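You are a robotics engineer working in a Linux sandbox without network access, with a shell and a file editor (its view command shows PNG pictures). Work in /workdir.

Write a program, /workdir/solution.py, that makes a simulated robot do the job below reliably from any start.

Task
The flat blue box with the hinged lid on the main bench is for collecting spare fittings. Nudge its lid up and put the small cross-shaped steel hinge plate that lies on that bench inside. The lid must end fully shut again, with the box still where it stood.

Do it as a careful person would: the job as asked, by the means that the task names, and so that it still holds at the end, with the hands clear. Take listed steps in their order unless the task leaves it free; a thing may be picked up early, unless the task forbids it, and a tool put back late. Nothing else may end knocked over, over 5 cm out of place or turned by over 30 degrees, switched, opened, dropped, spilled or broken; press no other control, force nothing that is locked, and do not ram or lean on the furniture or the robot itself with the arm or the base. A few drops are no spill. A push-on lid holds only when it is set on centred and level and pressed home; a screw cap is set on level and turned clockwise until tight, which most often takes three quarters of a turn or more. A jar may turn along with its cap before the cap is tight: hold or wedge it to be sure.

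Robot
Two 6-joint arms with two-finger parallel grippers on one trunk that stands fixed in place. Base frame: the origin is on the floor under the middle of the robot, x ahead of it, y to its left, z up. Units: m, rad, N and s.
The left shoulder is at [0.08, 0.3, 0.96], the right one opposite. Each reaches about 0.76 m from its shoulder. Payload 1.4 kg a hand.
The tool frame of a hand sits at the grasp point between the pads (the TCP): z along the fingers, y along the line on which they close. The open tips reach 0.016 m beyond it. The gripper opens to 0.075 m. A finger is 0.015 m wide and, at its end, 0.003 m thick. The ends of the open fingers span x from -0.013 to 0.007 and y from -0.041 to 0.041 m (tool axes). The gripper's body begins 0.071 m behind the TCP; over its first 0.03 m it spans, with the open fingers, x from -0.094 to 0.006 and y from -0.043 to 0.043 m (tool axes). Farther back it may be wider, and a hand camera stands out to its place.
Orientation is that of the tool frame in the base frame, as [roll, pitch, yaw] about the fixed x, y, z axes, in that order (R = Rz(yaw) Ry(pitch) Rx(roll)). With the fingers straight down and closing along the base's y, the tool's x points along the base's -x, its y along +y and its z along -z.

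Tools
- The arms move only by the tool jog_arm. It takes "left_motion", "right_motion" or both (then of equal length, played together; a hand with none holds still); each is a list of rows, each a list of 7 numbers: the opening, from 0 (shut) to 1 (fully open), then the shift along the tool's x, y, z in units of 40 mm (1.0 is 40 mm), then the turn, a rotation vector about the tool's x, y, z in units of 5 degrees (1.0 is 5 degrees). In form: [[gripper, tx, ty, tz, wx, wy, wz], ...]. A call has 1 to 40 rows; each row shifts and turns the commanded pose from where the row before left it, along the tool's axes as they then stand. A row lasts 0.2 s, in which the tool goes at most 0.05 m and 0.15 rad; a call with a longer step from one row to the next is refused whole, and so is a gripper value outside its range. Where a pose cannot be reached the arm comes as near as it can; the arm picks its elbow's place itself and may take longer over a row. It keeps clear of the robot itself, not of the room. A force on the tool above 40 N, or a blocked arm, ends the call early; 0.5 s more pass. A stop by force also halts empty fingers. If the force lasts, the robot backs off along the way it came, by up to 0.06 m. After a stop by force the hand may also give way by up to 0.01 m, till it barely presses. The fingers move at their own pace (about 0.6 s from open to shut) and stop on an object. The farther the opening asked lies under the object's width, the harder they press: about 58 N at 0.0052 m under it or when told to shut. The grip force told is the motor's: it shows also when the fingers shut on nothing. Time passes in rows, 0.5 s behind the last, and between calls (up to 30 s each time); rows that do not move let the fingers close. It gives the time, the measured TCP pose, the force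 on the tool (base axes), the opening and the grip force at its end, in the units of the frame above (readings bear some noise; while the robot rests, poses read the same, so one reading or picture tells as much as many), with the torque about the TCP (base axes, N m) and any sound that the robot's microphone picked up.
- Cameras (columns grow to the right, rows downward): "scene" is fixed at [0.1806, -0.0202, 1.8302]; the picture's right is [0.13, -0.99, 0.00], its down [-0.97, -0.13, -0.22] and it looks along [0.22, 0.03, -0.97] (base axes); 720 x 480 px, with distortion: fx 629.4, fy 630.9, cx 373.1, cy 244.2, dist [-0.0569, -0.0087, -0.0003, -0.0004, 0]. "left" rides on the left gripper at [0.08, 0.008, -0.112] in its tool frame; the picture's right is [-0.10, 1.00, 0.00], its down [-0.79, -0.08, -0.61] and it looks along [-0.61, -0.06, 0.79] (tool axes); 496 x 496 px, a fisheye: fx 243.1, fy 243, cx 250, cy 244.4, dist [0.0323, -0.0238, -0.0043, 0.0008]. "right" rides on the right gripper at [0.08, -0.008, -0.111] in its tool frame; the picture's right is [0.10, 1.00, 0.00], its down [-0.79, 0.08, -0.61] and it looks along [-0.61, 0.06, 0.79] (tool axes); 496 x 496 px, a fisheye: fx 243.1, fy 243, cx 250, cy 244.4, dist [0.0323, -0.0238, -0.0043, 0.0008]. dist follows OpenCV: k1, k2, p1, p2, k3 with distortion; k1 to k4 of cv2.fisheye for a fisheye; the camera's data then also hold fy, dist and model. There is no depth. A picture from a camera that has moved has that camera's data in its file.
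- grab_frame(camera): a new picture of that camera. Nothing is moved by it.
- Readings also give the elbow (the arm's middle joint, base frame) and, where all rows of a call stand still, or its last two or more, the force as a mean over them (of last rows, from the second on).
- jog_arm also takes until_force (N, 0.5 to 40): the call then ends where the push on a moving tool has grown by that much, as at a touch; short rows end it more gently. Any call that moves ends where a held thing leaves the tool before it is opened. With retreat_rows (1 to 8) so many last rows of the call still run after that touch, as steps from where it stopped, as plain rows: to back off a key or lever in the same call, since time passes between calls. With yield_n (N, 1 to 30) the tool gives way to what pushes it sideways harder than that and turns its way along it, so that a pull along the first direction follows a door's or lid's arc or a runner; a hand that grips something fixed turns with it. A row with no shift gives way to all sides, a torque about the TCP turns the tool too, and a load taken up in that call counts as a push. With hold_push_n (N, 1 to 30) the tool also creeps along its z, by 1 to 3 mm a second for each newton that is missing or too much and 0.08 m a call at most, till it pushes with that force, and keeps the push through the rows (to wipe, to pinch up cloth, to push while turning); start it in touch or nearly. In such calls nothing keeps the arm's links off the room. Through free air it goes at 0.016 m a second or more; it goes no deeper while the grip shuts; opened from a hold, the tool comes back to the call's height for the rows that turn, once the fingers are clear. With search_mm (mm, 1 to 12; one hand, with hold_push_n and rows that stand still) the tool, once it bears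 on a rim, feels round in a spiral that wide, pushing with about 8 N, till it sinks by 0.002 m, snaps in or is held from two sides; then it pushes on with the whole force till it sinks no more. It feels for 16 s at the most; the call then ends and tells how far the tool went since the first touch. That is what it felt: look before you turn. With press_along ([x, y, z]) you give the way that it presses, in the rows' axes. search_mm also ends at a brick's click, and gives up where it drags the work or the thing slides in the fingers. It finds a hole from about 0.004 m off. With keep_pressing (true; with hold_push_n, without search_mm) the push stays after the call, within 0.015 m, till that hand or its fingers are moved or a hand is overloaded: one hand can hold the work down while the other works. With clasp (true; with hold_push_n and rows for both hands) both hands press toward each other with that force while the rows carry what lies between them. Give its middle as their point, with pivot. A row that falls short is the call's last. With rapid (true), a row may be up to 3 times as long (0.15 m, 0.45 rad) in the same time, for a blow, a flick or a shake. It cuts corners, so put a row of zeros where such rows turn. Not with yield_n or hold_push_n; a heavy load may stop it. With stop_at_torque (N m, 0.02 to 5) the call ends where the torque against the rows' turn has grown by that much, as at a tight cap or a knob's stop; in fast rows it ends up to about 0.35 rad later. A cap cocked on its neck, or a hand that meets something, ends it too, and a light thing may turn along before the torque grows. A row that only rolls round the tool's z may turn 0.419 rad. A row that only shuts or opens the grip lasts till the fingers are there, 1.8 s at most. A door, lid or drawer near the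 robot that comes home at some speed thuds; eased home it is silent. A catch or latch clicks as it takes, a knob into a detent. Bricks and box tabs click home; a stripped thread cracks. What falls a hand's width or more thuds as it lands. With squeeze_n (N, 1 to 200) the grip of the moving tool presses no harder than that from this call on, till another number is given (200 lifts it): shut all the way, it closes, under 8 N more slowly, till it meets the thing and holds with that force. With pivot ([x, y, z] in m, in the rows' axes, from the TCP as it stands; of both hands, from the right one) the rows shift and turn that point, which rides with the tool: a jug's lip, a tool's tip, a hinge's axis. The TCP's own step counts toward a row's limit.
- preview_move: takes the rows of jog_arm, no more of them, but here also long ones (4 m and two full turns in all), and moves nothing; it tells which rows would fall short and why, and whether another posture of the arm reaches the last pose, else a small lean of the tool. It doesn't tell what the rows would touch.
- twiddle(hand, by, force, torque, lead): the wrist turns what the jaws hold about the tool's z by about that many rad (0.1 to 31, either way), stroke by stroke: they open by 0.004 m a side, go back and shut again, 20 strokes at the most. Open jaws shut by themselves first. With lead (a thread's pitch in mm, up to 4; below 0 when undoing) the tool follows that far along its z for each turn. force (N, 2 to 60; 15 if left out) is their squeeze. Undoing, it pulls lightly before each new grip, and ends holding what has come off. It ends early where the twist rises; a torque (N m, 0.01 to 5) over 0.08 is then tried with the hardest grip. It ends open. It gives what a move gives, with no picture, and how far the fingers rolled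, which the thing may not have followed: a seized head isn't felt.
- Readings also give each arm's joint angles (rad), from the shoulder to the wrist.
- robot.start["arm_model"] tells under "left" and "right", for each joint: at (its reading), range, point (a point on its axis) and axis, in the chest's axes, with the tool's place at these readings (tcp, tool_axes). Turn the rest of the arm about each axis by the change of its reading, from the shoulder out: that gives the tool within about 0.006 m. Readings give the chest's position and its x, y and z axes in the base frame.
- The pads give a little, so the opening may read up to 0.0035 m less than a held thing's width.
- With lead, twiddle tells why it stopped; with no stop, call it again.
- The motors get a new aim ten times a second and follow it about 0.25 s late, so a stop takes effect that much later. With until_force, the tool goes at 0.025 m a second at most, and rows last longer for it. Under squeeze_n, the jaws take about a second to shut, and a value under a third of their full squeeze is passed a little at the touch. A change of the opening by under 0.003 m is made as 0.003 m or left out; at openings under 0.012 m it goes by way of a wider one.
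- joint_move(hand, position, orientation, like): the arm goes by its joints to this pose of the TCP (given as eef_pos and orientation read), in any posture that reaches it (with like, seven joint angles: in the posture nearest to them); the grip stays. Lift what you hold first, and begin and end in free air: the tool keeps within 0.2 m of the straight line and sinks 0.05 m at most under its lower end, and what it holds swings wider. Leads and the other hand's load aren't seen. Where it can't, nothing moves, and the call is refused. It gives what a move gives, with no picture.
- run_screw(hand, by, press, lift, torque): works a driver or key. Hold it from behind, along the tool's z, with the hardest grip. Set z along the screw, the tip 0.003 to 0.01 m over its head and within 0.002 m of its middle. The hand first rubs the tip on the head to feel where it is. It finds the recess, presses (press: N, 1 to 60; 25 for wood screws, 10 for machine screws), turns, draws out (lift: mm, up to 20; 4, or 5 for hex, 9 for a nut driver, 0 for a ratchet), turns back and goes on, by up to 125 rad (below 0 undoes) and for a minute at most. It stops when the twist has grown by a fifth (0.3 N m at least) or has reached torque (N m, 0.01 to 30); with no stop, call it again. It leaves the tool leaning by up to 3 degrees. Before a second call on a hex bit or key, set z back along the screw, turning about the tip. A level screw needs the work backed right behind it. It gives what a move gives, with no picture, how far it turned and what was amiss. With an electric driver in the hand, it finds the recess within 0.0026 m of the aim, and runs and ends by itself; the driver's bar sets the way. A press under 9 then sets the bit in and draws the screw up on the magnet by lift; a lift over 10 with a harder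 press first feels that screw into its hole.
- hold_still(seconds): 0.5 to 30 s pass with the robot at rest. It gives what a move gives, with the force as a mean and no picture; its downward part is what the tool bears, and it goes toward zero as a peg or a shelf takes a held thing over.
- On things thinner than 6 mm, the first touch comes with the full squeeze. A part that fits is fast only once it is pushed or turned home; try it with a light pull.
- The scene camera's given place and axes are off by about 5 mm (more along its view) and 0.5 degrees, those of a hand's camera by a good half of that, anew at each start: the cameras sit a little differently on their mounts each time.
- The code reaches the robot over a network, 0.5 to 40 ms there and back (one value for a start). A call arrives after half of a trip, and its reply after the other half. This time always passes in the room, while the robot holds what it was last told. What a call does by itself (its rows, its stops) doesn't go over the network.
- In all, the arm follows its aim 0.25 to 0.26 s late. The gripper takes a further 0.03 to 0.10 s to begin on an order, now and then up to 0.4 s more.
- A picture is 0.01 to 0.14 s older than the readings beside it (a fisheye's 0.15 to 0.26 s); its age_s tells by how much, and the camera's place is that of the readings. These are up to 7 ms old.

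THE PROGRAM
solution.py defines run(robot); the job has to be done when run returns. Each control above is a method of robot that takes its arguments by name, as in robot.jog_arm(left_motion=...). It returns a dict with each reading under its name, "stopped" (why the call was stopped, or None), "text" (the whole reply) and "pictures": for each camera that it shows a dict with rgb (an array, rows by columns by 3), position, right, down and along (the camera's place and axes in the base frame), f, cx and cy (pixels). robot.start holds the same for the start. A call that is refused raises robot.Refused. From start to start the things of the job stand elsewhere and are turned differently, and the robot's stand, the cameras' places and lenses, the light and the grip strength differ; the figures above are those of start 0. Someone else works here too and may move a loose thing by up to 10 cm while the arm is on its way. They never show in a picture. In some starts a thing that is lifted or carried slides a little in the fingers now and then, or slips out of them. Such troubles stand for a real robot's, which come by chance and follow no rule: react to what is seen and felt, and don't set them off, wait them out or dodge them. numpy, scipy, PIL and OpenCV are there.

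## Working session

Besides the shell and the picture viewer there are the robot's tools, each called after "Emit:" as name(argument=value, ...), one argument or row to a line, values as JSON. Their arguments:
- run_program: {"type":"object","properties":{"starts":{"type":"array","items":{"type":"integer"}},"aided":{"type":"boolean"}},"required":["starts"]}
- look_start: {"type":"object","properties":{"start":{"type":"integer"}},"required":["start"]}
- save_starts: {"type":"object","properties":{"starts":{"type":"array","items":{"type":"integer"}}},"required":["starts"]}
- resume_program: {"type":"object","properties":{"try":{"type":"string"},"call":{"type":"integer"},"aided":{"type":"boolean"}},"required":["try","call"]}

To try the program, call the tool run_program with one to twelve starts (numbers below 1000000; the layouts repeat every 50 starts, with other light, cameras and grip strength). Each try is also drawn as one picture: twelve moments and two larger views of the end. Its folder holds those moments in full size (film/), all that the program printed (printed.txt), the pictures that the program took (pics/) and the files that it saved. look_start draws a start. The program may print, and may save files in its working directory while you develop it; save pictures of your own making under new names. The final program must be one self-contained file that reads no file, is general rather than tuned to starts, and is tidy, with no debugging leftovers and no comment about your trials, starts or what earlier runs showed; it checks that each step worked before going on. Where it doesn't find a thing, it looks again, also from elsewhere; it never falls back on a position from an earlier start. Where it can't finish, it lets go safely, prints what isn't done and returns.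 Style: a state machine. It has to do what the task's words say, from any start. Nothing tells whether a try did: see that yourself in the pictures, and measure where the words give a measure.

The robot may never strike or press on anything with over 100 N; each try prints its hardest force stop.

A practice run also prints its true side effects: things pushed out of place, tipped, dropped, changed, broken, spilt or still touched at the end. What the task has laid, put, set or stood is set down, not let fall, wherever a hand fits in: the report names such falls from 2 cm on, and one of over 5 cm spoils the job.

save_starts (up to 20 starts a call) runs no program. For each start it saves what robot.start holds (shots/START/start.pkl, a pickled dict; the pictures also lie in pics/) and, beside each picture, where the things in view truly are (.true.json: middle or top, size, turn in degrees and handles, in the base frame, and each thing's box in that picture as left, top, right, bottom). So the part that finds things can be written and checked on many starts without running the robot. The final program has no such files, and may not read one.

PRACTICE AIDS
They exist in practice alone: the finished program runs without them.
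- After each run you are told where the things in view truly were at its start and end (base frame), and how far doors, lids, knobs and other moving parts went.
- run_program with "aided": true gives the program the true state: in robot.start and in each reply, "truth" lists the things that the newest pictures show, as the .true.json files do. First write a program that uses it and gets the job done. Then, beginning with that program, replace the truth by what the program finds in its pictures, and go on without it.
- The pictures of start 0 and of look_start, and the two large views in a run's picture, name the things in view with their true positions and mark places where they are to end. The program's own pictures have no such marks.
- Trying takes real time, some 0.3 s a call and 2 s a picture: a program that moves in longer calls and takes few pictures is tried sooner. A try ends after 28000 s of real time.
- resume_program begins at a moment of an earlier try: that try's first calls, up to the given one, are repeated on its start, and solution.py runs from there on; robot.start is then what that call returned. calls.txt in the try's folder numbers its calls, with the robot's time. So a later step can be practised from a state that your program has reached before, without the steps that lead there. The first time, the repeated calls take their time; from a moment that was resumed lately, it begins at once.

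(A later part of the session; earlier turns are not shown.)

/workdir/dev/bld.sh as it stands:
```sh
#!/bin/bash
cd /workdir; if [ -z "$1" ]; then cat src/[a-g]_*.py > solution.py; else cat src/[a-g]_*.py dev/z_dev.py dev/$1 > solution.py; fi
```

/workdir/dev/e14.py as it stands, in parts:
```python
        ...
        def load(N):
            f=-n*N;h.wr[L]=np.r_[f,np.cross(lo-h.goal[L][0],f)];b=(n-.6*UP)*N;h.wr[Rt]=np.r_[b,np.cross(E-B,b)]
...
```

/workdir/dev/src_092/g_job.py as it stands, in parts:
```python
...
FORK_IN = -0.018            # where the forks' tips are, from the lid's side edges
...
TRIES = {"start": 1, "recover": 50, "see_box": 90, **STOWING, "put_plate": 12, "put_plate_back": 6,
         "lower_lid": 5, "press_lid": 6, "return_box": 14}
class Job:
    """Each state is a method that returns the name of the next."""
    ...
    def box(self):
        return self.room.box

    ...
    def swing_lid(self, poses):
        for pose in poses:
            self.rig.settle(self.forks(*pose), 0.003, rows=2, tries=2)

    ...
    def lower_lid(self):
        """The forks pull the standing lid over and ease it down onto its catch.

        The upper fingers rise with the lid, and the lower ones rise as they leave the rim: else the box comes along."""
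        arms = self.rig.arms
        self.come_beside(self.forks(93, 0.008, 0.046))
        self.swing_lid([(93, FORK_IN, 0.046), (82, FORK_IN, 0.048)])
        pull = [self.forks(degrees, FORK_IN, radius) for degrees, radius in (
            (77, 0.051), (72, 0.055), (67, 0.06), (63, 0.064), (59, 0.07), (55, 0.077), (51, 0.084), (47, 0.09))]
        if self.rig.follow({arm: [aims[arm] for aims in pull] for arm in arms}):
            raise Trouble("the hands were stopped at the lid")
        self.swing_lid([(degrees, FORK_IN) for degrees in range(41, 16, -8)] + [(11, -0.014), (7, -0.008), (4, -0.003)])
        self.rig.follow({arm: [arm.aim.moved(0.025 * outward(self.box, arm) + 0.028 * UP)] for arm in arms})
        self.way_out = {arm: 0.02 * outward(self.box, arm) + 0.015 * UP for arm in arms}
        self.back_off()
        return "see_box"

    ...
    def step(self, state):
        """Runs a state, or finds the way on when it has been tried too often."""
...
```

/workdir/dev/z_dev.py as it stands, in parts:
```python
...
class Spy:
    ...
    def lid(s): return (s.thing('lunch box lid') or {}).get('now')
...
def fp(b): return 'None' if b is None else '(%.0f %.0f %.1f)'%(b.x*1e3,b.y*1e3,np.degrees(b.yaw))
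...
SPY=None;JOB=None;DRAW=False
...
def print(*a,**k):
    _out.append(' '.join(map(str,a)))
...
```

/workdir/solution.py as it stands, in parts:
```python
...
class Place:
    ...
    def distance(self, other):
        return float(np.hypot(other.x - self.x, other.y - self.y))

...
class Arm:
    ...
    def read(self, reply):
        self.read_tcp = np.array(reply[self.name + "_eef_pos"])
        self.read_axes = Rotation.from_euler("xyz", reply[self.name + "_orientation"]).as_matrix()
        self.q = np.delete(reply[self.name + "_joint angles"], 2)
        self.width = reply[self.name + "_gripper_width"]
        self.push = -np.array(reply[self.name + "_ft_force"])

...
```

View /workdir/runs/093_start3046/views.png

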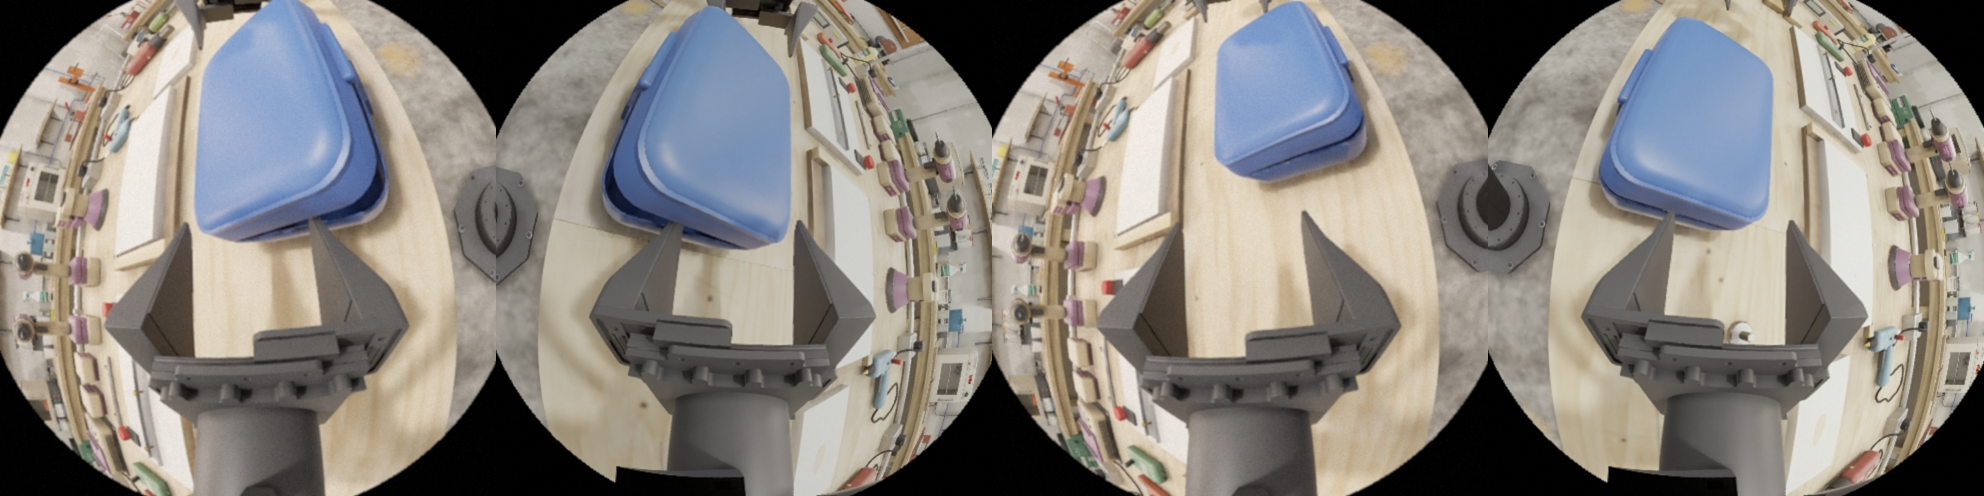

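```bash
cd /workdir; for f in x5 x6 x7 x9; do echo "--- $f"; cat dev/$f.py; done; cat src/b_kin.py; cat runs/093_start3046/full.txt; python - <<'E'
import pickle
L=pickle.load(open('/workdir/runs/093_start3046/log.pkl','rb'))
for n,k,o in L[1:]:
    print(n,[l for l in o['text'].split('\n') if 'hear' in l or 'sound' in l])
E
```

```text
--- x5
def resume_fix(robot): pass
def main(robot):
    o=robot.start;print({k:v for k,v in o.items() if k.startswith('left_')})
    for c in('scene','left','right'): robot.grab_frame(camera=c);print(SPY.say())
--- x6
def resume_fix(robot): pass
def main(robot):
    o=robot.start;builtins.print('stopped',o.get('stopped'),[l for l in o['text'].split('\n') if not l.startswith(('left_','right_','chest','time_s'))])
    for h,s in SIDES.items():
        p=np.array(o[h+'_eef_pos']);R=Rotation.from_euler('xyz',o[h+'_orientation']).as_matrix()
        builtins.print(h,'tip',mm(p+R@TIP),'z',np.round(R[:,2],2),'q',np.round(o[h+'_joint angles'],3),'F',o[h+'_ft_force'])
--- x7
def resume_fix(robot): pass
def show(t,o):
    p=np.array(o['left_eef_pos']);R=Rotation.from_euler('xyz',o['left_orientation']).as_matrix()
    builtins.print(t,'t',o['time_s'],'tip',mm(p+R@TIP),'z',np.round(R[:,2],3),'w',o['left_gripper_width'],[l[50:] for l in o['text'].split('\n') if 'short' in l])
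    return R
def main(robot):
    R=show('before',robot.start);w=robot.start['left_gripper_width']+.018
    show('open',robot.jog_arm(left_motion=[[w*k/4/.075,0,0,STEP,0,0,0] for k in (1,2,3,4)]))
    show('up',robot.jog_arm(left_motion=[[w/.075,*(R.T@UP*.5),0,0,0]]*4))
    show('rest',robot.hold_still(seconds=1))
STEP=-0.015
--- x9
def main(robot):
    j=Job(robot);j.step('start');j.step('see_box')
    for arm in j.rig.arms:
        j.travel({arm:lookouts(arm)[1]})
        arm.command=(arm.command[0],turn([0,.07,0])@arm.command[1]);arm.astray=True
    old=Rig.rejoin
    def rj(r,arm):
        f=lambda:'%s %.0f mm %.1f deg'%(arm.name,np.linalg.norm(arm.read_tcp-arm.command[0])*1e3,np.degrees(np.linalg.norm(turn_vector(arm.read_axes.T@arm.command[1]))))
        a=f();old(r,arm);builtins.print(a,'->',f(),arm.astray)
    Rig.rejoin=rj;j.park()
    n=len(SPY.log);j.travel({arm:lookouts(arm)[1] for arm in j.rig.arms});j.rig.settle({arm:arm.aim for arm in j.rig.arms},.003);builtins.print('calls',len(SPY.log)-n,[np.round(a.bias,3) for a in j.rig.arms]);j.park()
# ---------------------------------------------------------------- the arms' build

FINGERS_DOWN = np.diag([-1.0, 1.0, -1.0])
JOINT_LOW = np.array([-2.583, -1.536, 0.035, -1.536, 0.035, -2.059])
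JOINT_HIGH = np.array([3.019, 2.059, 3.054, 1.536, 3.107, 2.059])
LEAST_BEND = 0.25                           # a straighter arm may flip its elbow
STIFFNESS = np.array([68.0, 64.0, 66.0, 12.3, 11.3, 10.4])     # N m / rad, with the links' give
UPPER_ARM, FOREARM, WRIST_LINK = 0.264, np.array([0.245, 0.0, 0.06]), 0.074
WRIST_TO_TCP = np.array([0.044, 0.0, 0.1663])
SIDES = {"left": 1, "right": -1}


def arm_base(side):
    return np.array([0.06, 0.3 * side, 0.96])


def forward(side, q):
    """TCP, tool axes and the places of shoulder, elbow and both wrist joints."""
    swing = rot_z(-side * q[0])
    shoulder = arm_base(side) + swing @ [0.02, 0, 0]
    elbow = shoulder + swing @ rot_y(q[1]) @ [0, 0, UPPER_ARM]
    pitch_joint = elbow + swing @ rot_y(q[1] + q[2] - np.pi / 2) @ FOREARM
    pitch = swing @ rot_y(q[1] + q[2] + q[3] - np.pi)
    wrist = pitch_joint + pitch @ [0, 0, -WRIST_LINK]
    axes = pitch @ rot_x(side * (q[4] - np.pi / 2)) @ rot_z(side * q[5]) @ FINGERS_DOWN
    return wrist + axes @ WRIST_TO_TCP, axes, (shoulder, elbow, pitch_joint, wrist)


def inverse(side, tcp, axes):
    """Joint angles for a pose, and their margin to the limits (below 0: out of reach)."""
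    wrist = tcp - axes @ WRIST_TO_TCP - arm_base(side)
    swing = np.arctan2(wrist[1], wrist[0])
    m = rot_z(-swing) @ axes @ FINGERS_DOWN
    lean = np.arcsin(np.clip(-m[1, 2], -1, 1))
    pitch, roll = np.arctan2(m[0, 2], m[2, 2]), np.arctan2(m[1, 0], m[1, 1])
    out = np.hypot(wrist[0], wrist[1]) - 0.02 + WRIST_LINK * np.sin(pitch)
    high = wrist[2] + WRIST_LINK * np.cos(pitch)
    forearm = np.linalg.norm(FOREARM)
    cosine = (out ** 2 + high ** 2 - UPPER_ARM ** 2 - forearm ** 2) / (2 * UPPER_ARM * forearm)
    stretch = 0.5 * np.arccos(cosine) if abs(cosine) < 1 else 1 - abs(cosine)
    bend = max(np.arccos(np.clip(cosine, -1, 1)), LEAST_BEND)
    q1 = np.arctan2(out, high) - np.arctan2(forearm * np.sin(bend), UPPER_ARM + forearm * np.cos(bend))
    q2 = bend + np.arctan2(FOREARM[2], FOREARM[0])
    q = np.array([-side * swing, q1, q2, wrap(pitch + np.pi - q1 - q2), np.pi / 2 + side * lean, side * roll])
    return q, min((q - JOINT_LOW).min(), (JOINT_HIGH - q).min(), stretch)


def jacobian(side, q):
    tcp, axes, _ = forward(side, q)

    def offset(angles):
        other_tcp, other_axes, _ = forward(side, angles)
        spin = other_axes @ axes.T
        return np.r_[other_tcp - tcp, spin[2, 1], spin[0, 2], spin[1, 0]]

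    return linearise(offset, q, 1e-6)[1]


def gripper_solids(width):
    """Corner points of the gripper's rail, motor, two fingers and camera, in tool axes."""
    half = width / 2
    fingers = [np.vstack([corners([-0.007, 0.006], [s * half, s * (half + 0.003)], [0.016]),
                          corners([-0.065, 0.006], [s * half, s * (half + 0.024)], [-0.045, -0.066])])
               for s in (1, -1)]
    return [corners([-0.094, 0.006], [-0.044, 0.044], [-0.085, -0.06]),
            corners([-0.075, -0.014], [-0.03, 0.03], [-0.2, -0.085]), *fingers,
            corners([0.06, 0.1], [-0.024, 0.024], [-0.135, -0.095])]


def arm_balls(side, q, width):
    """Centres and radii of balls that cover the arm."""
    tcp, axes, (shoulder, elbow, pitch_joint, wrist) = forward(side, q)
    hand = np.array([[-0.044, 0, -0.125, 0.036], [0.03, 0, -0.12, 0.015], [0.08, 0, -0.115, 0.03]]
                    + [[x, s * y, z, r] for s in (1, -1) for x, y, z, r in (
                        (-0.002, width / 2, 0.006, 0.012), (-0.014, width / 2 + 0.005, -0.025, 0.026),
                        (-0.018, 0.022, -0.067, 0.034), (-0.07, 0.022, -0.067, 0.034))])
    motor = wrist + rot_z(-side * q[0]) @ rot_y(q[1] + q[2] + q[3] - np.pi) @ [0.06, 0, 0]
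    links = np.vstack([np.linspace(shoulder, elbow, 6), np.linspace(elbow, pitch_joint, 7), wrist, motor])
    return np.vstack([hand[:, :3] @ axes.T + tcp, links]), np.r_[hand[:, 3], np.full(len(links), 0.042)]


def clearance(balls, other_balls):
    gaps = np.linalg.norm(balls[0][:, None] - other_balls[0], axis=2)
    return (gaps - balls[1][:, None] - other_balls[1]).min()


end #8 t379 true (494 -21 88.3) lid 2.6 tilt 0 cpu 0hold_still []
grab_frame []
grab_frame []
grab_frame []
jog_arm []
jog_arm []
grab_frame []
grab_frame []
```

```bash
cd /workdir; python - <<'E'
import re
p='src/g_job.py';s=open(p).read()
old="""        self.swing_lid([(degrees, FORK_IN) for degrees in range(41, 16, -8)] + [(11, -0.014), (7, -0.008), (4, -0.003)])
"""
new="""        self.swing_lid([(41, FORK_IN), (33, FORK_IN), (25, FORK_IN), (18, -0.015), (14, -0.009), (12, -0.002)])
"""
assert old in s;s=s.replace(old,new)
old="""        The upper fingers rise with the lid, and the lower ones rise as they leave the rim: else the box comes along.\"\"\""""
new="""        The upper fingers rise with the lid, and the lower ones leave above the rim: else the box comes along.\"\"\""""
assert old in s;s=s.replace(old,new)
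open(p,'w').write(s)
E
cat > dev/x10.py <<'E'
CYCLES=4;REP=[]
def main(robot):
    TRIES.update(lower_lid=9,raise_lid=9,bring_box=30)
    j=Job(robot);state='start';n=0
    Job.next_with_lid_up=lambda s:'lower_lid'
    while state and n<CYCLES:
        k=len(SPY.log);s=state;b0=SPY.box();state=j.step(state)
        if s=='lower_lid':
            n+=1;T=[]
            for i in range(k,len(SPY.log)):
                nm,kw,o=SPY.log[i]
                if o.get('truth'):
                    keep=SPY.truth;SPY.truth=o['truth'];b,l=SPY.box(),SPY.lid();SPY.truth=keep
                    if b: T.append((i,b,l,'heard' in o['text'] and next(x for x in o['text'].split('\n') if 'heard' in x)[:40]))
            print('cycle',n,fp(b0));[print('  ',i,fp(b),l,h or '') for i,b,l,h in T]
            up=[t for t in T if t[2]>4];mid=[t for t in T if t[2]>30]
            REP.append('pull %.0f rest %.0f from %.0f to %.0f %s'%(b0.distance(mid[-1][1])*1e3,mid[-1][1].distance(T[-1][1])*1e3,up[-1][2],T[-1][2],'+'.join(t[3][-12:] for t in T if t[3])))
    builtins.print(' | '.join(REP))
E
dev/bld.sh x10.py; python -c "import ast;ast.parse(open('solution.py').read())"
```

```text
(no output)
```

Emit:
run_program(
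  starts=[3046,2007,2018],
  aided=true,
)

```text
start 3046: the program crashed; ended at 301 s after 259 calls; force stops 0; side effects: lunch box was pushed out of place; picture: runs/094_start3046/film.png
truly, at the start (base frame, m): hinge plate middle [0.436, 0.164, 0.884], turned 19.0 degrees; lunch box top [0.48, -0.047, 0.884], turned 131.0 degrees; round knob middle [0.585, -0.224, 0.892], turned 90.0 degrees; lunch box middle [0.48, -0.047, 0.901], turned 131.0 degrees; lunch box lid middle [0.482, -0.045, 0.947], turned to -0.0 degrees (shut 0.0, open 105.0); freshly glued block middle [0.46, 0.64, 0.905], turned -88.0 degrees; freshly glued block middle [0.52, 0.64, 0.905], turned -90.0 degrees; dark pine sample middle [0.625, 0.59, 0.89], turned -87.0 degrees
truly, at the end (base frame, m): hinge plate middle [0.482, 0.312, 0.884], turned 2.0 degrees; lunch box top [0.495, 0.015, 0.884], turned -93.0 degrees; round knob middle [0.585, -0.224, 0.892], turned 90.0 degrees; lunch box lid middle [0.494, 0.016, 0.95], turned to 2.6 degrees (shut 0.0, open 105.0); lunch box middle [0.495, 0.015, 0.902], turned -93.0 degrees; right runner screw middle [0.79, 0.19, 0.896], slid to 0.014 (shut 0.0, open 0.014); marked drawer front middle [0.79, -0.08, 0.901], turned -90.0 degrees; middle runner screw middle [0.79, 0.3, 0.91], slid to 0.0 (shut 0.0, open 0.014); filled trim board middle [0.75, -0.4, 0.889], turned -88.0 degrees; left runner screw middle [0.79, 0.41, 0.91], slid to 0.0 (shut 0.0, open 0.014); dark pine sample middle [0.625, 0.59, 0.89], turned -87.0 degrees
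truly, parts that move: lunch box lid turns from 0 (shut) to 105 (open) degrees: -0 at the start, -0 to 105 on the way, 2.6 at the end; right runner screw slides from 0 (shut) to 14 (open) mm: 14 at the start, 14 to 14 on the way, 14 at the end; middle runner screw slides from 0 (shut) to 14 (open) mm: 0 at the start, 0 to 0 on the way, 0 at the end; left runner screw slides from 0 (shut) to 14 (open) mm: 0 at the start, 0 to 0 on the way, 0 at the end; vice handle turns from 0 (shut) to 1440 (open) degrees: -0 at the start, -0 to -0 on the way, -0 at the end; vice jaw slides from 0 (shut) to 24 (open) mm: -0 at the start, -0 to -0 on the way, -0 at the end; cordless drill chuck turns from 0 (shut) to 360 (open) degrees: 0 at the start, 0 to 0 on the way, 0 at the end; cordless screwdriver chuck turns from 0 (shut) to 360 (open) degrees: -0 at the start, -0 to -0 on the way, -0 at the end
end #259 t301 true (495 15 86.6) lid 2.6 tilt 0 plate [0.482, 0.312, 0
Traceback (most recent call last):
  File "solution.py", line 1867, in run
    try: _run2(robot)
         ~~~~~^^^^^^^
  File "solution.py", line 1852, in run
    try: main(SPY)
         ~~~~^^^^^
  File "solution.py", line 1887, in main
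    REP.append('pull %.0f rest %.0f from %.0f to %.0f %s'%(b0.distance(mid[-1][1])*1e3,mid[-1][1].distance(T[-1][1])*1e3,up[-1][2],T[-1][2],'+'.join(t[3][-12:] for t in T if t[3])))
                                                           ^^^^^^^^^^^
AttributeError: 'NoneType' object has no attribute 'distance'

start 2007: the program crashed; ended at 193 s after 169 calls; force stops 0; side effects: lunch box was pushed out of place; picture: runs/094_start2007/film.png
truly, at the start (base frame, m): hinge plate middle [0.597, 0.305, 0.884], turned -111.0 degrees; round knob middle [0.635, -0.245, 0.892], turned 90.0 degrees; lunch box middle [0.535, -0.075, 0.901], turned -59.0 degrees; lunch box lid middle [0.533, -0.076, 0.947], turned to -0.0 degrees (shut 0.0, open 105.0); freshly glued block middle [0.51, 0.64, 0.905], turned -88.0 degrees; freshly glued block middle [0.57, 0.64, 0.905], turned -90.0 degrees; dark pine sample middle [0.675, 0.59, 0.89], turned -87.0 degrees; filled trim board middle [0.8, -0.4, 0.889], turned -88.0 degrees; middle runner screw middle [0.84, 0.3, 0.91], slid to 0.0 (shut 0.0, open 0.014)
truly, at the end (base frame, m): hinge plate middle [0.597, 0.305, 0.884], turned -111.0 degrees; lunch box top [0.522, 0.003, 0.884], turned -92.0 degrees; lunch box lid middle [0.521, 0.003, 0.95], turned to 2.6 degrees (shut 0.0, open 105.0); round knob middle [0.635, -0.245, 0.892], turned 90.0 degrees; lunch box middle [0.522, 0.003, 0.902], turned -92.0 degrees; marked drawer front middle [0.84, -0.08, 0.901], turned -90.0 degrees; middle runner screw middle [0.84, 0.3, 0.91], slid to 0.0 (shut 0.0, open 0.014); filled trim board middle [0.8, -0.4, 0.889], turned -88.0 degrees; left runner screw middle [0.84, 0.41, 0.91], slid to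 0.0 (shut 0.0, open 0.014)
truly, parts that move: lunch box lid turns from 0 (shut) to 105 (open) degrees: -0 at the start, -0 to 105 on the way, 2.6 at the end; middle runner screw slides from 0 (shut) to 14 (open) mm: 0 at the start, 0 to 0 on the way, 0 at the end; vice handle turns from 0 (shut) to 1440 (open) degrees: -0 at the start, -0 to -0 on the way, -0 at the end; vice jaw slides from 0 (shut) to 24 (open) mm: -0 at the start, -0 to -0 on the way, -0 at the end; left runner screw slides from 0 (shut) to 14 (open) mm: 0 at the start, 0 to 0 on the way, 0 at the end; cordless drill chuck turns from 0 (shut) to 360 (open) degrees: 0 at the start, 0 to 0 on the way, 0 at the end; cordless screwdriver chuck turns from 0 (shut) to 360 (open) degrees: -0 at the start, -0 to -0 on the way, -0 at the end
end #169 t193 true (522 3 88.3) lid 2.6 tilt 0 plate [0.597, 0.305, 0.
Traceback (most recent call last):
  File "solution.py", line 1867, in run
    try: _run2(robot)
         ~~~~~^^^^^^^
  File "solution.py", line 1852, in run
    try: main(SPY)
         ~~~~^^^^^
  File "solution.py", line 1887, in main
    REP.append('pull %.0f rest %.0f from %.0f to %.0f %s'%(b0.distance(mid[-1][1])*1e3,mid[-1][1].distance(T[-1][1])*1e3,up[-1][2],T[-1][2],'+'.join(t[3][-12:] for t in T if t[3])))
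                                                           ^^^^^^^^^^^
AttributeError: 'NoneType' object has no attribute 'distance'

start 2018: the program crashed; ended at 244 s after 208 calls; force stops 0; side effects: lunch box was pushed out of place; picture: runs/094_start2018/film.png
truly, at the start (base frame, m): hinge plate middle [0.568, 0.132, 0.884], turned 35.0 degrees; round knob middle [0.585, -0.344, 0.892], turned 90.0 degrees; lunch box middle [0.49, -0.083, 0.901], turned -41.0 degrees; lunch box lid middle [0.488, -0.085, 0.947], turned to -0.0 degrees (shut 0.0, open 105.0); freshly glued block middle [0.46, 0.64, 0.905], turned -88.0 degrees; freshly glued block middle [0.52, 0.64, 0.905], turned -90.0 degrees; dark pine sample middle [0.625, 0.59, 0.89], turned -87.0 degrees
truly, at the end (base frame, m): hinge plate middle [0.533, 0.241, 0.884], turned 80.0 degrees; lunch box top [0.484, -0.009, 0.884], turned -88.0 degrees; lunch box lid middle [0.483, -0.009, 0.95], turned to 2.6 degrees (shut 0.0, open 105.0); lunch box middle [0.484, -0.009, 0.902], turned -88.0 degrees; round knob middle [0.585, -0.344, 0.892], turned 90.0 degrees; marked drawer front middle [0.79, -0.08, 0.901], turned -90.0 degrees; right runner screw middle [0.79, 0.19, 0.896], slid to 0.014 (shut 0.0, open 0.014); middle runner screw middle [0.79, 0.3, 0.91], slid to 0.0 (shut 0.0, open 0.014); filled trim board middle [0.75, -0.4, 0.889], turned -88.0 degrees; left runner screw middle [0.79, 0.41, 0.91], slid to 0.0 (shut 0.0, open 0.014)
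truly, parts that move: lunch box lid turns from 0 (shut) to 105 (open) degrees: -0 at the start, -0 to 105 on the way, 2.6 at the end; right runner screw slides from 0 (shut) to 14 (open) mm: 14 at the start, 14 to 14 on the way, 14 at the end; middle runner screw slides from 0 (shut) to 14 (open) mm: 0 at the start, 0 to 0 on the way, 0 at the end; left runner screw slides from 0 (shut) to 14 (open) mm: 0 at the start, 0 to 0 on the way, 0 at the end; vice handle turns from 0 (shut) to 1440 (open) degrees: -0 at the start, -0 to -0 on the way, -0 at the end; vice jaw slides from 0 (shut) to 24 (open) mm: -0 at the start, -0 to -0 on the way, -0 at the end; cordless drill chuck turns from 0 (shut) to 360 (open) degrees: 0 at the start, 0 to 0 on the way, 0 at the end; glue gun switch turns from -25 (shut) to 25 (open) degrees: -25 at the start, -25 to -25 on the way, -25 at the end
end #208 t244 true (484 -9 -267.7) lid 2.6 tilt 0 plate [0.533, 0.241,
Traceback (most recent call last):
  File "solution.py", line 1867, in run
    try: _run2(robot)
         ~~~~~^^^^^^^
  File "solution.py", line 1852, in run
    try: main(SPY)
         ~~~~^^^^^
  File "solution.py", line 1887, in main
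    REP.append('pull %.0f rest %.0f from %.0f to %.0f %s'%(b0.distance(mid[-1][1])*1e3,mid[-1][1].distance(T[-1][1])*1e3,up[-1][2],T[-1][2],'+'.join(t[3][-12:] for t in T if t[3])))
                                                           ^^^^^^^^^^^
AttributeError: 'NoneType' object has no attribute 'distance'
```

```bash
cd /workdir; cat > dev/tr.py <<'E'
"""python dev/tr.py RUN FROM TO: true box and lid after each call"""
import pickle,sys,numpy as np
L=pickle.load(open('/workdir/runs/%s/log.pkl'%sys.argv[1],'rb'))
for i in range(int(sys.argv[2]),min(int(sys.argv[3]),len(L))):
    n,k,o=L[i];T={x['name']:x for x in o.get('truth') or [] if 'centre' in x}
    B,D=T.get('lunch box'),T.get('lunch box lid')
    print(i,n[:4],B and B['centre'][:2],D and D['now'],[l[:70] for l in o['text'].split('\n') if 'heard' in l] or '')
E
python dev/tr.py 094_start3046 222 260; python dev/tr.py 094_start2007 150 170;python dev/tr.py 094_start2018 190 210
```

```text
222 jog_ None None 
223 grab None None 
224 jog_ [0.496, 0.013] 105.0 
225 hold [0.496, 0.013] 105.0 
226 grab [0.496, 0.013] 105.0 
227 grab [0.496, 0.013] 105.0 
228 jog_ [0.496, 0.013] 105.0 
229 jog_ [0.496, 0.013] 105.0 
230 hold [0.496, 0.013] 105.0 
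231 grab [0.496, 0.013] 105.0 
232 grab [0.496, 0.013] 105.0 
233 jog_ [0.496, 0.013] 105.0 
234 jog_ [0.496, 0.013] 105.0 
235 jog_ [0.496, 0.013] 105.0 
236 jog_ [0.496, 0.013] 105.0 
237 jog_ [0.496, 0.013] 105.0 
238 jog_ [0.496, 0.013] 105.0 
239 jog_ [0.496, 0.013] 105.0 
240 jog_ [0.496, 0.013] 105.0 
241 jog_ [0.496, 0.013] 105.0 
242 jog_ [0.496, 0.013] 105.0 
243 jog_ [0.494, 0.014] 73.5 
244 jog_ [0.494, 0.014] 69.2 
245 jog_ [0.494, 0.015] 43.5 
246 jog_ [0.495, 0.015] 36.7 
247 jog_ [0.495, 0.015] 36.3 
248 jog_ [0.495, 0.015] 28.5 
249 jog_ [0.495, 0.015] 29.0 
250 jog_ [0.495, 0.015] 27.1 
251 jog_ [0.495, 0.015] 25.5 
252 jog_ [0.495, 0.015] 23.0 
253 jog_ [0.495, 0.015] 20.7 
254 jog_ [0.496, 0.015] 17.0 
255 jog_ [0.495, 0.015] 12.7 
256 jog_ [0.495, 0.015] 2.6 
257 jog_ [0.495, 0.015] 2.6 
258 jog_ [0.495, 0.015] 2.6 
259 jog_ [0.495, 0.015] 2.6 
150 jog_ [0.521, 0.003] 105.0 
151 jog_ [0.521, 0.003] 105.0 
152 jog_ [0.521, 0.003] 105.0 
153 jog_ [0.521, 0.003] 105.0 
154 jog_ [0.521, 0.003] 103.0 
155 jog_ [0.522, 0.003] 73.5 
156 jog_ [0.522, 0.003] 69.3 
157 jog_ [0.522, 0.003] 43.8 
158 jog_ [0.522, 0.003] 36.5 
159 jog_ [0.522, 0.003] 37.0 
160 jog_ [0.522, 0.003] 31.2 
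161 jog_ [0.522, 0.003] 25.2 
162 jog_ [0.522, 0.003] 20.3 
163 jog_ [0.522, 0.003] 20.2 
164 jog_ [0.522, 0.003] 18.4 
165 jog_ [0.522, 0.003] 17.2 
166 jog_ [0.522, 0.003] 2.6 
167 jog_ [0.522, 0.003] 2.6 
168 jog_ [0.522, 0.003] 2.6 
169 jog_ [0.522, 0.003] 2.6 
190 jog_ [0.484, -0.009] 105.0 
191 jog_ [0.484, -0.009] 105.0 
192 jog_ [0.484, -0.009] 105.0 
193 jog_ [0.484, -0.009] 105.0 
194 jog_ [0.484, -0.009] 105.0 
195 jog_ [0.484, -0.009] 104.8 
196 jog_ [0.483, -0.009] 72.5 
197 jog_ [0.483, -0.009] 64.7 
198 jog_ [0.484, -0.009] 45.2 
199 jog_ [0.484, -0.009] 38.3 
200 jog_ [0.484, -0.009] 29.9 
201 jog_ [0.484, -0.009] 29.9 
202 jog_ [0.484, -0.009] 23.7 
203 jog_ [0.484, -0.009] 20.1 
204 jog_ [0.485, -0.01] 16.7 
205 jog_ [0.485, -0.01] 16.7 
206 jog_ [0.484, -0.009] 2.6 
207 jog_ [0.484, -0.009] 2.6 
208 jog_ [0.484, -0.009] 2.6 
```

```bash
cd /workdir; sed -i "s/print('cycle',n,fp(b0))/b0=T[0][1];print('cycle',n,fp(b0))/" dev/x10.py; dev/bld.sh x10.py
```

```text
(no output)
```

Emit:
run_program(
  starts=[3046,2007,2001,4010,4033,4048],
  aided=true,
)

```text
start 3046: the program ran to its end; ended at 763 s after 641 calls; force stops 0; side effects: lunch box was pushed out of place; picture: runs/095_start3046/film.png
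truly, at the start (base frame, m): hinge plate middle [0.436, 0.164, 0.884], turned 19.0 degrees; lunch box top [0.48, -0.047, 0.884], turned 131.0 degrees; round knob middle [0.585, -0.224, 0.892], turned 90.0 degrees; lunch box middle [0.48, -0.047, 0.901], turned 131.0 degrees; lunch box lid middle [0.482, -0.045, 0.947], turned to -0.0 degrees (shut 0.0, open 105.0); freshly glued block middle [0.46, 0.64, 0.905], turned -88.0 degrees; freshly glued block middle [0.52, 0.64, 0.905], turned -90.0 degrees; dark pine sample middle [0.625, 0.59, 0.89], turned -87.0 degrees
truly, at the end (base frame, m): hinge plate middle [0.537, 0.242, 0.884], turned -7.0 degrees; lunch box top [0.5, 0.0, 0.884], turned -95.0 degrees; round knob middle [0.585, -0.224, 0.892], turned 90.0 degrees; lunch box lid middle [0.499, 0.0, 0.95], turned to 2.6 degrees (shut 0.0, open 105.0); lunch box middle [0.5, 0.0, 0.902], turned -95.0 degrees; right runner screw middle [0.79, 0.19, 0.896], slid to 0.014 (shut 0.0, open 0.014); marked drawer front middle [0.79, -0.08, 0.901], turned -90.0 degrees; middle runner screw middle [0.79, 0.3, 0.91], slid to 0.0 (shut 0.0, open 0.014); filled trim board middle [0.75, -0.4, 0.889], turned -88.0 degrees; left runner screw middle [0.79, 0.41, 0.91], slid to 0.0 (shut 0.0, open 0.014)
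truly, parts that move: lunch box lid turns from 0 (shut) to 105 (open) degrees: -0 at the start, -0 to 105 on the way, 2.6 at the end; right runner screw slides from 0 (shut) to 14 (open) mm: 14 at the start, 14 to 14 on the way, 14 at the end; middle runner screw slides from 0 (shut) to 14 (open) mm: 0 at the start, 0 to 0 on the way, 0 at the end; left runner screw slides from 0 (shut) to 14 (open) mm: 0 at the start, 0 to 0 on the way, 0 at the end; vice jaw slides from 0 (shut) to 24 (open) mm: -0 at the start, -0 to -0 on the way, -0 at the end; vice handle turns from 0 (shut) to 1440 (open) degrees: -0 at the start, -0 to -0 on the way, -0 at the end; cordless drill chuck turns from 0 (shut) to 360 (open) degrees: 0 at the start, 0 to 0 on the way, 0 at the end; cordless screwdriver chuck turns from 0 (shut) to 360 (open) degrees: -0 at the start, -0 to -0 on the way, -0 at the end
pull 1 rest 1 from 18 to 3  | pull 0 rest 1 from 15 to 3  | pull 1 rest 1 from 17 to 3  | pull 1 rest 1 from 16 to 3 
pick_plate: the plate is no longer where it was / raise_lid: the lid is still on its catch / raise_lid: the lid is still on its catch / end #641 t763 true (500 0 85.4) lid 2.6 tilt 0 plate [0.537, 0.242, 0.

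start 2007: the program ran to its end; ended at 494 s after 442 calls; force stops 0; side effects: lunch box was pushed out of place; picture: runs/095_start2007/film.png
truly, at the start (base frame, m): hinge plate middle [0.597, 0.305, 0.884], turned -111.0 degrees; round knob middle [0.635, -0.245, 0.892], turned 90.0 degrees; lunch box middle [0.535, -0.075, 0.901], turned -59.0 degrees; lunch box lid middle [0.533, -0.076, 0.947], turned to -0.0 degrees (shut 0.0, open 105.0); freshly glued block middle [0.51, 0.64, 0.905], turned -88.0 degrees; freshly glued block middle [0.57, 0.64, 0.905], turned -90.0 degrees; dark pine sample middle [0.675, 0.59, 0.89], turned -87.0 degrees; filled trim board middle [0.8, -0.4, 0.889], turned -88.0 degrees; middle runner screw middle [0.84, 0.3, 0.91], slid to 0.0 (shut 0.0, open 0.014)
truly, at the end (base frame, m): hinge plate middle [0.597, 0.305, 0.884], turned -111.0 degrees; lunch box top [0.521, 0.007, 0.884], turned -89.0 degrees; lunch box lid middle [0.52, 0.007, 0.95], turned to 2.6 degrees (shut 0.0, open 105.0); round knob middle [0.635, -0.245, 0.892], turned 90.0 degrees; lunch box middle [0.521, 0.007, 0.902], turned -89.0 degrees; marked drawer front middle [0.84, -0.08, 0.901], turned -90.0 degrees; middle runner screw middle [0.84, 0.3, 0.91], slid to 0.0 (shut 0.0, open 0.014); filled trim board middle [0.8, -0.4, 0.889], turned -88.0 degrees; left runner screw middle [0.84, 0.41, 0.91], slid to 0.0 (shut 0.0, open 0.014)
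truly, parts that move: lunch box lid turns from 0 (shut) to 105 (open) degrees: -0 at the start, -0 to 105 on the way, 2.6 at the end; middle runner screw slides from 0 (shut) to 14 (open) mm: 0 at the start, 0 to 0 on the way, 0 at the end; vice handle turns from 0 (shut) to 1440 (open) degrees: -0 at the start, -0 to -0 on the way, -0 at the end; vice jaw slides from 0 (shut) to 24 (open) mm: -0 at the start, -0 to -0 on the way, -0 at the end; left runner screw slides from 0 (shut) to 14 (open) mm: 0 at the start, 0 to 0 on the way, 0 at the end; cordless drill chuck turns from 0 (shut) to 360 (open) degrees: 0 at the start, 0 to 0 on the way, 0 at the end; cordless screwdriver chuck turns from 0 (shut) to 360 (open) degrees: -0 at the start, -0 to -0 on the way, -0 at the end; right runner screw slides from 0 (shut) to 14 (open) mm: 14 at the start, 14 to 14 on the way, 14 at the end
pull 1 rest 1 from 17 to 3  | pull 1 rest 0 from 16 to 3  | pull 3 rest 1 from 18 to 3  | pull 0 rest 0 from 16 to 3 
end #442 t494 true (521 7 -268.3) lid 2.6 tilt 0 plate [0.597, 0.305,

start 2001: the program ran to its end; ended at 524 s after 467 calls; force stops 0; side effects: lunch box was pushed out of place; picture: runs/095_start2001/film.png
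truly, at the start (base frame, m): hinge plate middle [0.478, 0.19, 0.884], turned -152.0 degrees; lunch box middle [0.536, -0.148, 0.901], turned -34.0 degrees; lunch box lid middle [0.535, -0.15, 0.947], turned to -0.0 degrees (shut 0.0, open 105.0); round knob middle [0.635, -0.401, 0.892], turned 90.0 degrees; freshly glued block middle [0.51, 0.59, 0.905], turned -88.0 degrees; freshly glued block middle [0.57, 0.59, 0.905], turned -90.0 degrees; dark pine sample middle [0.675, 0.54, 0.89], turned -87.0 degrees; pale pine sample middle [0.75, 0.53, 0.89], turned -90.0 degrees; filled trim board middle [0.8, -0.45, 0.889], turned -88.0 degrees
truly, at the end (base frame, m): hinge plate middle [0.503, 0.309, 0.884], turned 180.0 degrees; lunch box top [0.527, 0.004, 0.884], turned -87.0 degrees; lunch box lid middle [0.525, 0.004, 0.95], turned to 2.6 degrees (shut 0.0, open 105.0); lunch box middle [0.527, 0.004, 0.902], turned -87.0 degrees; round knob middle [0.635, -0.401, 0.892], turned 90.0 degrees; marked drawer front middle [0.84, -0.13, 0.901], turned -90.0 degrees; left runner screw middle [0.84, 0.36, 0.91], slid to 0.0 (shut 0.0, open 0.014); filled trim board middle [0.8, -0.45, 0.889], turned -88.0 degrees; dark pine sample middle [0.675, 0.54, 0.89], turned -87.0 degrees; freshly glued block middle [0.51, 0.59, 0.905], turned -88.0 degrees; freshly glued block middle [0.57, 0.59, 0.905], turned -90.0 degrees; pale pine sample middle [0.75, 0.53, 0.89], turned -90.0 degrees
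truly, parts that move: lunch box lid turns from 0 (shut) to 105 (open) degrees: -0 at the start, -0 to 105 on the way, 2.6 at the end; left runner screw slides from 0 (shut) to 14 (open) mm: 0 at the start, 0 to 0 on the way, 0 at the end; vice handle turns from 0 (shut) to 1440 (open) degrees: -0 at the start, -0 to -0 on the way, -0 at the end; vice jaw slides from 0 (shut) to 24 (open) mm: -0 at the start, -0 to -0 on the way, -0 at the end; middle runner screw slides from 0 (shut) to 14 (open) mm: 0 at the start, 0 to 0 on the way, 0 at the end; cordless drill chuck turns from 0 (shut) to 360 (open) degrees: 0 at the start, 0 to 0 on the way, 0 at the end; cordless screwdriver chuck turns from 0 (shut) to 360 (open) degrees: -0 at the start, -0 to -0 on the way, -0 at the end
pull 0 rest 1 from 17 to 3  | pull 0 rest 0 from 16 to 3  | pull 1 rest 1 from 16 to 3  | pull 1 rest 1 from 16 to 3 
end #467 t524 true (527 4 -267.1) lid 2.6 tilt 0 plate [0.503, 0.309,

start 4010: the program ran to its end; ended at 477 s after 409 calls; force stops 0; side effects: lunch box was pushed out of place; picture: runs/095_start4010/film.png
truly, at the start (base frame, m): hinge plate middle [0.587, 0.249, 0.884], turned -81.0 degrees; lunch box top [0.566, -0.087, 0.884], turned 14.0 degrees; round knob middle [0.585, -0.391, 0.892], turned 90.0 degrees; freshly glued block middle [0.46, 0.59, 0.905], turned -88.0 degrees; lunch box middle [0.566, -0.087, 0.901], turned 14.0 degrees; lunch box lid middle [0.567, -0.09, 0.947], turned to -0.0 degrees (shut 0.0, open 105.0); freshly glued block middle [0.52, 0.59, 0.905], turned -90.0 degrees; dark pine sample middle [0.625, 0.54, 0.89], turned -87.0 degrees
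truly, at the end (base frame, m): hinge plate middle [0.587, 0.249, 0.884], turned -81.0 degrees; lunch box top [0.501, -0.009, 0.884], turned -88.0 degrees; lunch box lid middle [0.499, -0.009, 0.95], turned to 2.6 degrees (shut 0.0, open 105.0); lunch box middle [0.501, -0.009, 0.902], turned -88.0 degrees; round knob middle [0.585, -0.391, 0.892], turned 90.0 degrees; marked drawer front middle [0.79, -0.13, 0.901], turned -90.0 degrees; left runner screw middle [0.79, 0.36, 0.91], slid to 0.0 (shut 0.0, open 0.014); filled trim board middle [0.75, -0.45, 0.889], turned -88.0 degrees; dark pine sample middle [0.625, 0.54, 0.89], turned -87.0 degrees; pale pine sample middle [0.7, 0.53, 0.89], turned -90.0 degrees
truly, parts that move: lunch box lid turns from 0 (shut) to 105 (open) degrees: -0 at the start, -0 to 105 on the way, 2.6 at the end; vice handle turns from 0 (shut) to 1440 (open) degrees: -0 at the start, -0 to -0 on the way, -0 at the end; vice jaw slides from 0 (shut) to 24 (open) mm: -0 at the start, -0 to -0 on the way, -0 at the end; glue gun switch turns from -25 (shut) to 25 (open) degrees: -25 at the start, -25 to -25 on the way, -25 at the end; cordless drill chuck turns from 0 (shut) to 360 (open) degrees: 0 at the start, 0 to 0 on the way, 0 at the end; glue gun trigger slides from 0 (shut) to 9 (open) mm: -0 at the start, -0 to -0 on the way, -0 at the end; right runner screw slides from 0 (shut) to 14 (open) mm: 14 at the start, 14 to 14 on the way, 14 at the end; middle runner screw slides from 0 (shut) to 14 (open) mm: 0 at the start, 0 to 0 on the way, 0 at the end
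pull 1 rest 1 from 15 to 3  | pull 1 rest 1 from 17 to 3  | pull 1 rest 1 from 15 to 3  | pull 1 rest 1 from 17 to 3 
end #409 t477 true (501 -9 -268.3) lid 2.6 tilt 0 plate [0.587, 0.249,

start 4033: the program ran to its end; ended at 458 s after 401 calls; force stops 0; side effects: lunch box was pushed out of place; picture: runs/095_start4033/film.png
truly, at the start (base frame, m): hinge plate middle [0.601, 0.394, 0.884], turned 1.0 degrees; lunch box top [0.638, -0.001, 0.884], turned -100.0 degrees; round knob middle [0.635, -0.212, 0.892], turned 90.0 degrees; freshly glued block middle [0.51, 0.64, 0.905], turned -88.0 degrees; vice handle middle [0.395, 0.85, 0.875], turned to -0.0 degrees (shut 0.0, open 1440.0); freshly glued block middle [0.57, 0.64, 0.905], turned -90.0 degrees; vice jaw middle [0.491, 0.85, 0.959], slid to -0.0 (shut 0.0, open 0.024); lunch box middle [0.638, -0.001, 0.901], turned -100.0 degrees; lunch box lid middle [0.635, -0.001, 0.947], turned to -0.0 degrees (shut 0.0, open 105.0); filled trim board middle [0.8, -0.4, 0.889], turned -88.0 degrees; dark pine sample middle [0.675, 0.59, 0.89], turned -87.0 degrees
truly, at the end (base frame, m): hinge plate middle [0.601, 0.394, 0.884], turned 1.0 degrees; lunch box top [0.534, 0.002, 0.884], turned -91.0 degrees; round knob middle [0.635, -0.212, 0.892], turned 90.0 degrees; lunch box lid middle [0.533, 0.002, 0.95], turned to 2.6 degrees (shut 0.0, open 105.0); lunch box middle [0.534, 0.002, 0.902], turned -91.0 degrees; right runner screw middle [0.84, 0.19, 0.896], slid to 0.014 (shut 0.0, open 0.014); marked drawer front middle [0.84, -0.08, 0.901], turned -90.0 degrees; middle runner screw middle [0.84, 0.3, 0.91], slid to 0.0 (shut 0.0, open 0.014); filled trim board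 middle [0.8, -0.4, 0.889], turned -88.0 degrees; left runner screw middle [0.84, 0.41, 0.91], slid to 0.0 (shut 0.0, open 0.014)
truly, parts that move: vice handle turns from 0 (shut) to 1440 (open) degrees: -0 at the start, -0 to -0 on the way, -0 at the end; vice jaw slides from 0 (shut) to 24 (open) mm: -0 at the start, -0 to -0 on the way, -0 at the end; lunch box lid turns from 0 (shut) to 105 (open) degrees: -0 at the start, -0 to 105 on the way, 2.6 at the end; right runner screw slides from 0 (shut) to 14 (open) mm: 14 at the start, 14 to 14 on the way, 14 at the end; middle runner screw slides from 0 (shut) to 14 (open) mm: 0 at the start, 0 to 0 on the way, 0 at the end; left runner screw slides from 0 (shut) to 14 (open) mm: 0 at the start, 0 to 0 on the way, 0 at the end; cordless drill chuck turns from 0 (shut) to 360 (open) degrees: 0 at the start, 0 to 0 on the way, 0 at the end; glue gun trigger slides from 0 (shut) to 9 (open) mm: -0 at the start, -0 to -0 on the way, -0 at the end
pull 1 rest 0 from 16 to 3  | pull 1 rest 1 from 16 to 3  | pull 1 rest 1 from 18 to 3  | pull 0 rest 1 from 16 to 3 
end #401 t458 true (534 2 88.9) lid 2.6 tilt 0 plate [0.601, 0.394, 0.

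start 4048: the program ran to its end; ended at 551 s after 478 calls; force stops 0; side effects: lunch box was pushed out of place; picture: runs/095_start4048/film.png
truly, at the start (base frame, m): hinge plate middle [0.545, 0.022, 0.884], turned -97.0 degrees; lunch box top [0.465, -0.11, 0.884], turned -178.0 degrees; lunch box middle [0.465, -0.11, 0.901], turned -178.0 degrees; lunch box lid middle [0.465, -0.108, 0.947], turned to -0.0 degrees (shut 0.0, open 105.0); round knob middle [0.585, -0.375, 0.892], turned 90.0 degrees; freshly glued block middle [0.46, 0.59, 0.905], turned -88.0 degrees; freshly glued block middle [0.52, 0.59, 0.905], turned -90.0 degrees; dark pine sample middle [0.625, 0.54, 0.89], turned -87.0 degrees
truly, at the end (base frame, m): hinge plate middle [0.539, 0.243, 0.884], turned -98.0 degrees; lunch box top [0.508, 0.024, 0.884], turned -90.0 degrees; lunch box lid middle [0.507, 0.024, 0.95], turned to 2.6 degrees (shut 0.0, open 105.0); lunch box middle [0.508, 0.024, 0.902], turned -90.0 degrees; round knob middle [0.585, -0.375, 0.892], turned 90.0 degrees; marked drawer front middle [0.79, -0.13, 0.901], turned -90.0 degrees; middle runner screw middle [0.79, 0.25, 0.91], slid to 0.0 (shut 0.0, open 0.014); right runner screw middle [0.79, 0.14, 0.896], slid to 0.014 (shut 0.0, open 0.014); left runner screw middle [0.79, 0.36, 0.91], slid to 0.0 (shut 0.0, open 0.014); dark pine sample middle [0.625, 0.54, 0.89], turned -87.0 degrees; pale pine sample middle [0.7, 0.53, 0.89], turned -90.0 degrees; filled trim board middle [0.75, -0.45, 0.889], turned -88.0 degrees; freshly glued block middle [0.52, 0.59, 0.905], turned -90.0 degrees; freshly glued block middle [0.46, 0.59, 0.905], turned -88.0 degrees
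truly, parts that move: lunch box lid turns from 0 (shut) to 105 (open) degrees: -0 at the start, -0 to 105 on the way, 2.6 at the end; middle runner screw slides from 0 (shut) to 14 (open) mm: 0 at the start, 0 to 0 on the way, 0 at the end; right runner screw slides from 0 (shut) to 14 (open) mm: 14 at the start, 14 to 14 on the way, 14 at the end; left runner screw slides from 0 (shut) to 14 (open) mm: 0 at the start, 0 to 0 on the way, 0 at the end; vice jaw slides from 0 (shut) to 24 (open) mm: -0 at the start, -0 to -0 on the way, -0 at the end; vice handle turns from 0 (shut) to 1440 (open) degrees: -0 at the start, -0 to -0 on the way, -0 at the end; cordless screwdriver chuck turns from 0 (shut) to 360 (open) degrees: -0 at the start, -0 to -0 on the way, -0 at the end; cordless drill chuck turns from 0 (shut) to 360 (open) degrees: 0 at the start, 0 to 0 on the way, 0 at the end
pull 1 rest 1 from 17 to 3  | pull 1 rest 1 from 17 to 3  | pull 1 rest 0 from 16 to 3  | pull 1 rest 0 from 16 to 3 
end #478 t551 true (508 24 89.4) lid 2.6 tilt 0 plate [0.539, 0.243, 0
```

```bash
cd /workdir; grep -v '^   [0-9]* (' runs/095_start3046/full.txt | cut -c1-200; python - <<'E'
import pickle
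L=pickle.load(open('/workdir/runs/095_start3046/log.pkl','rb'));last=None
for i,(n,k,o) in enumerate(L):
    T={x['name']:x for x in o.get('truth') or [] if 'centre' in x};B,D=T.get('lunch box'),T.get('lunch box lid')
    if B and D:
        s=(round(B['centre'][0]/.01),round(B['centre'][1]/.01),0 if D['now']<1 else 3 if D['now']<4 else 105 if D['now']>100 else 50)
        if s!=last: print(i,s,end='; ')
        last=s
E
```

```text
pick_plate: the plate is no longer where it was
cycle 1 (506 10 86.6)
    284 heard: click
raise_lid: the lid is still on its catch
cycle 2 (494 9 89.4)
cycle 3 (508 27 86.6)
    511 heard: click
raise_lid: the lid is still on its catch
cycle 4 (500 -2 86.6)
end #641 t763 true (500 0 85.4) lid 2.6 tilt 0 plate [0.537, 0.242, 0.884] t0 cpu 57
0 (48, -5, 0); 19 (48, -6, 0); 20 (50, -11, 0); 24 (49, -11, 0); 76 (50, -11, 0); 77 (50, -6, 0); 78 (50, -3, 0); 79 (49, 0, 0); 98 (50, 0, 0); 100 (49, 0, 0); 122 (50, 0, 0); 123 (49, 0, 0); 143 (50, 1, 0); 144 (49, 0, 0); 182 (50, 0, 0); 184 (50, 0, 3); 186 (50, 0, 50); 191 (50, 0, 3); 213 (50, 0, 50); 219 (50, 1, 50); 229 (51, 1, 50); 236 (51, 1, 105); 260 (51, 1, 50); 271 (51, 1, 3); 284 (51, 1, 0); 286 (49, 0, 0); 326 (49, 0, 3); 327 (49, 0, 50); 331 (49, 0, 3); 362 (49, 1, 50); 366 (49, 2, 50); 367 (49, 1, 50); 379 (49, 1, 105); 399 (49, 1, 50); 410 (50, 1, 50); 412 (49, 1, 3); 434 (50, 1, 3); 436 (50, 1, 50); 443 (50, 2, 50); 454 (51, 3, 50); 459 (51, 3, 105); 484 (51, 3, 50); 496 (51, 3, 3); 511 (51, 3, 0); 513 (50, 1, 0); 514 (49, 0, 0); 548 (50, 0, 0); 549 (50, 0, 3); 551 (50, 0, 50); 554 (50, 0, 3); 583 (50, 0, 50); 602 (50, 0, 105); 629 (50, 0, 50); 638 (50, 0, 3); 
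```

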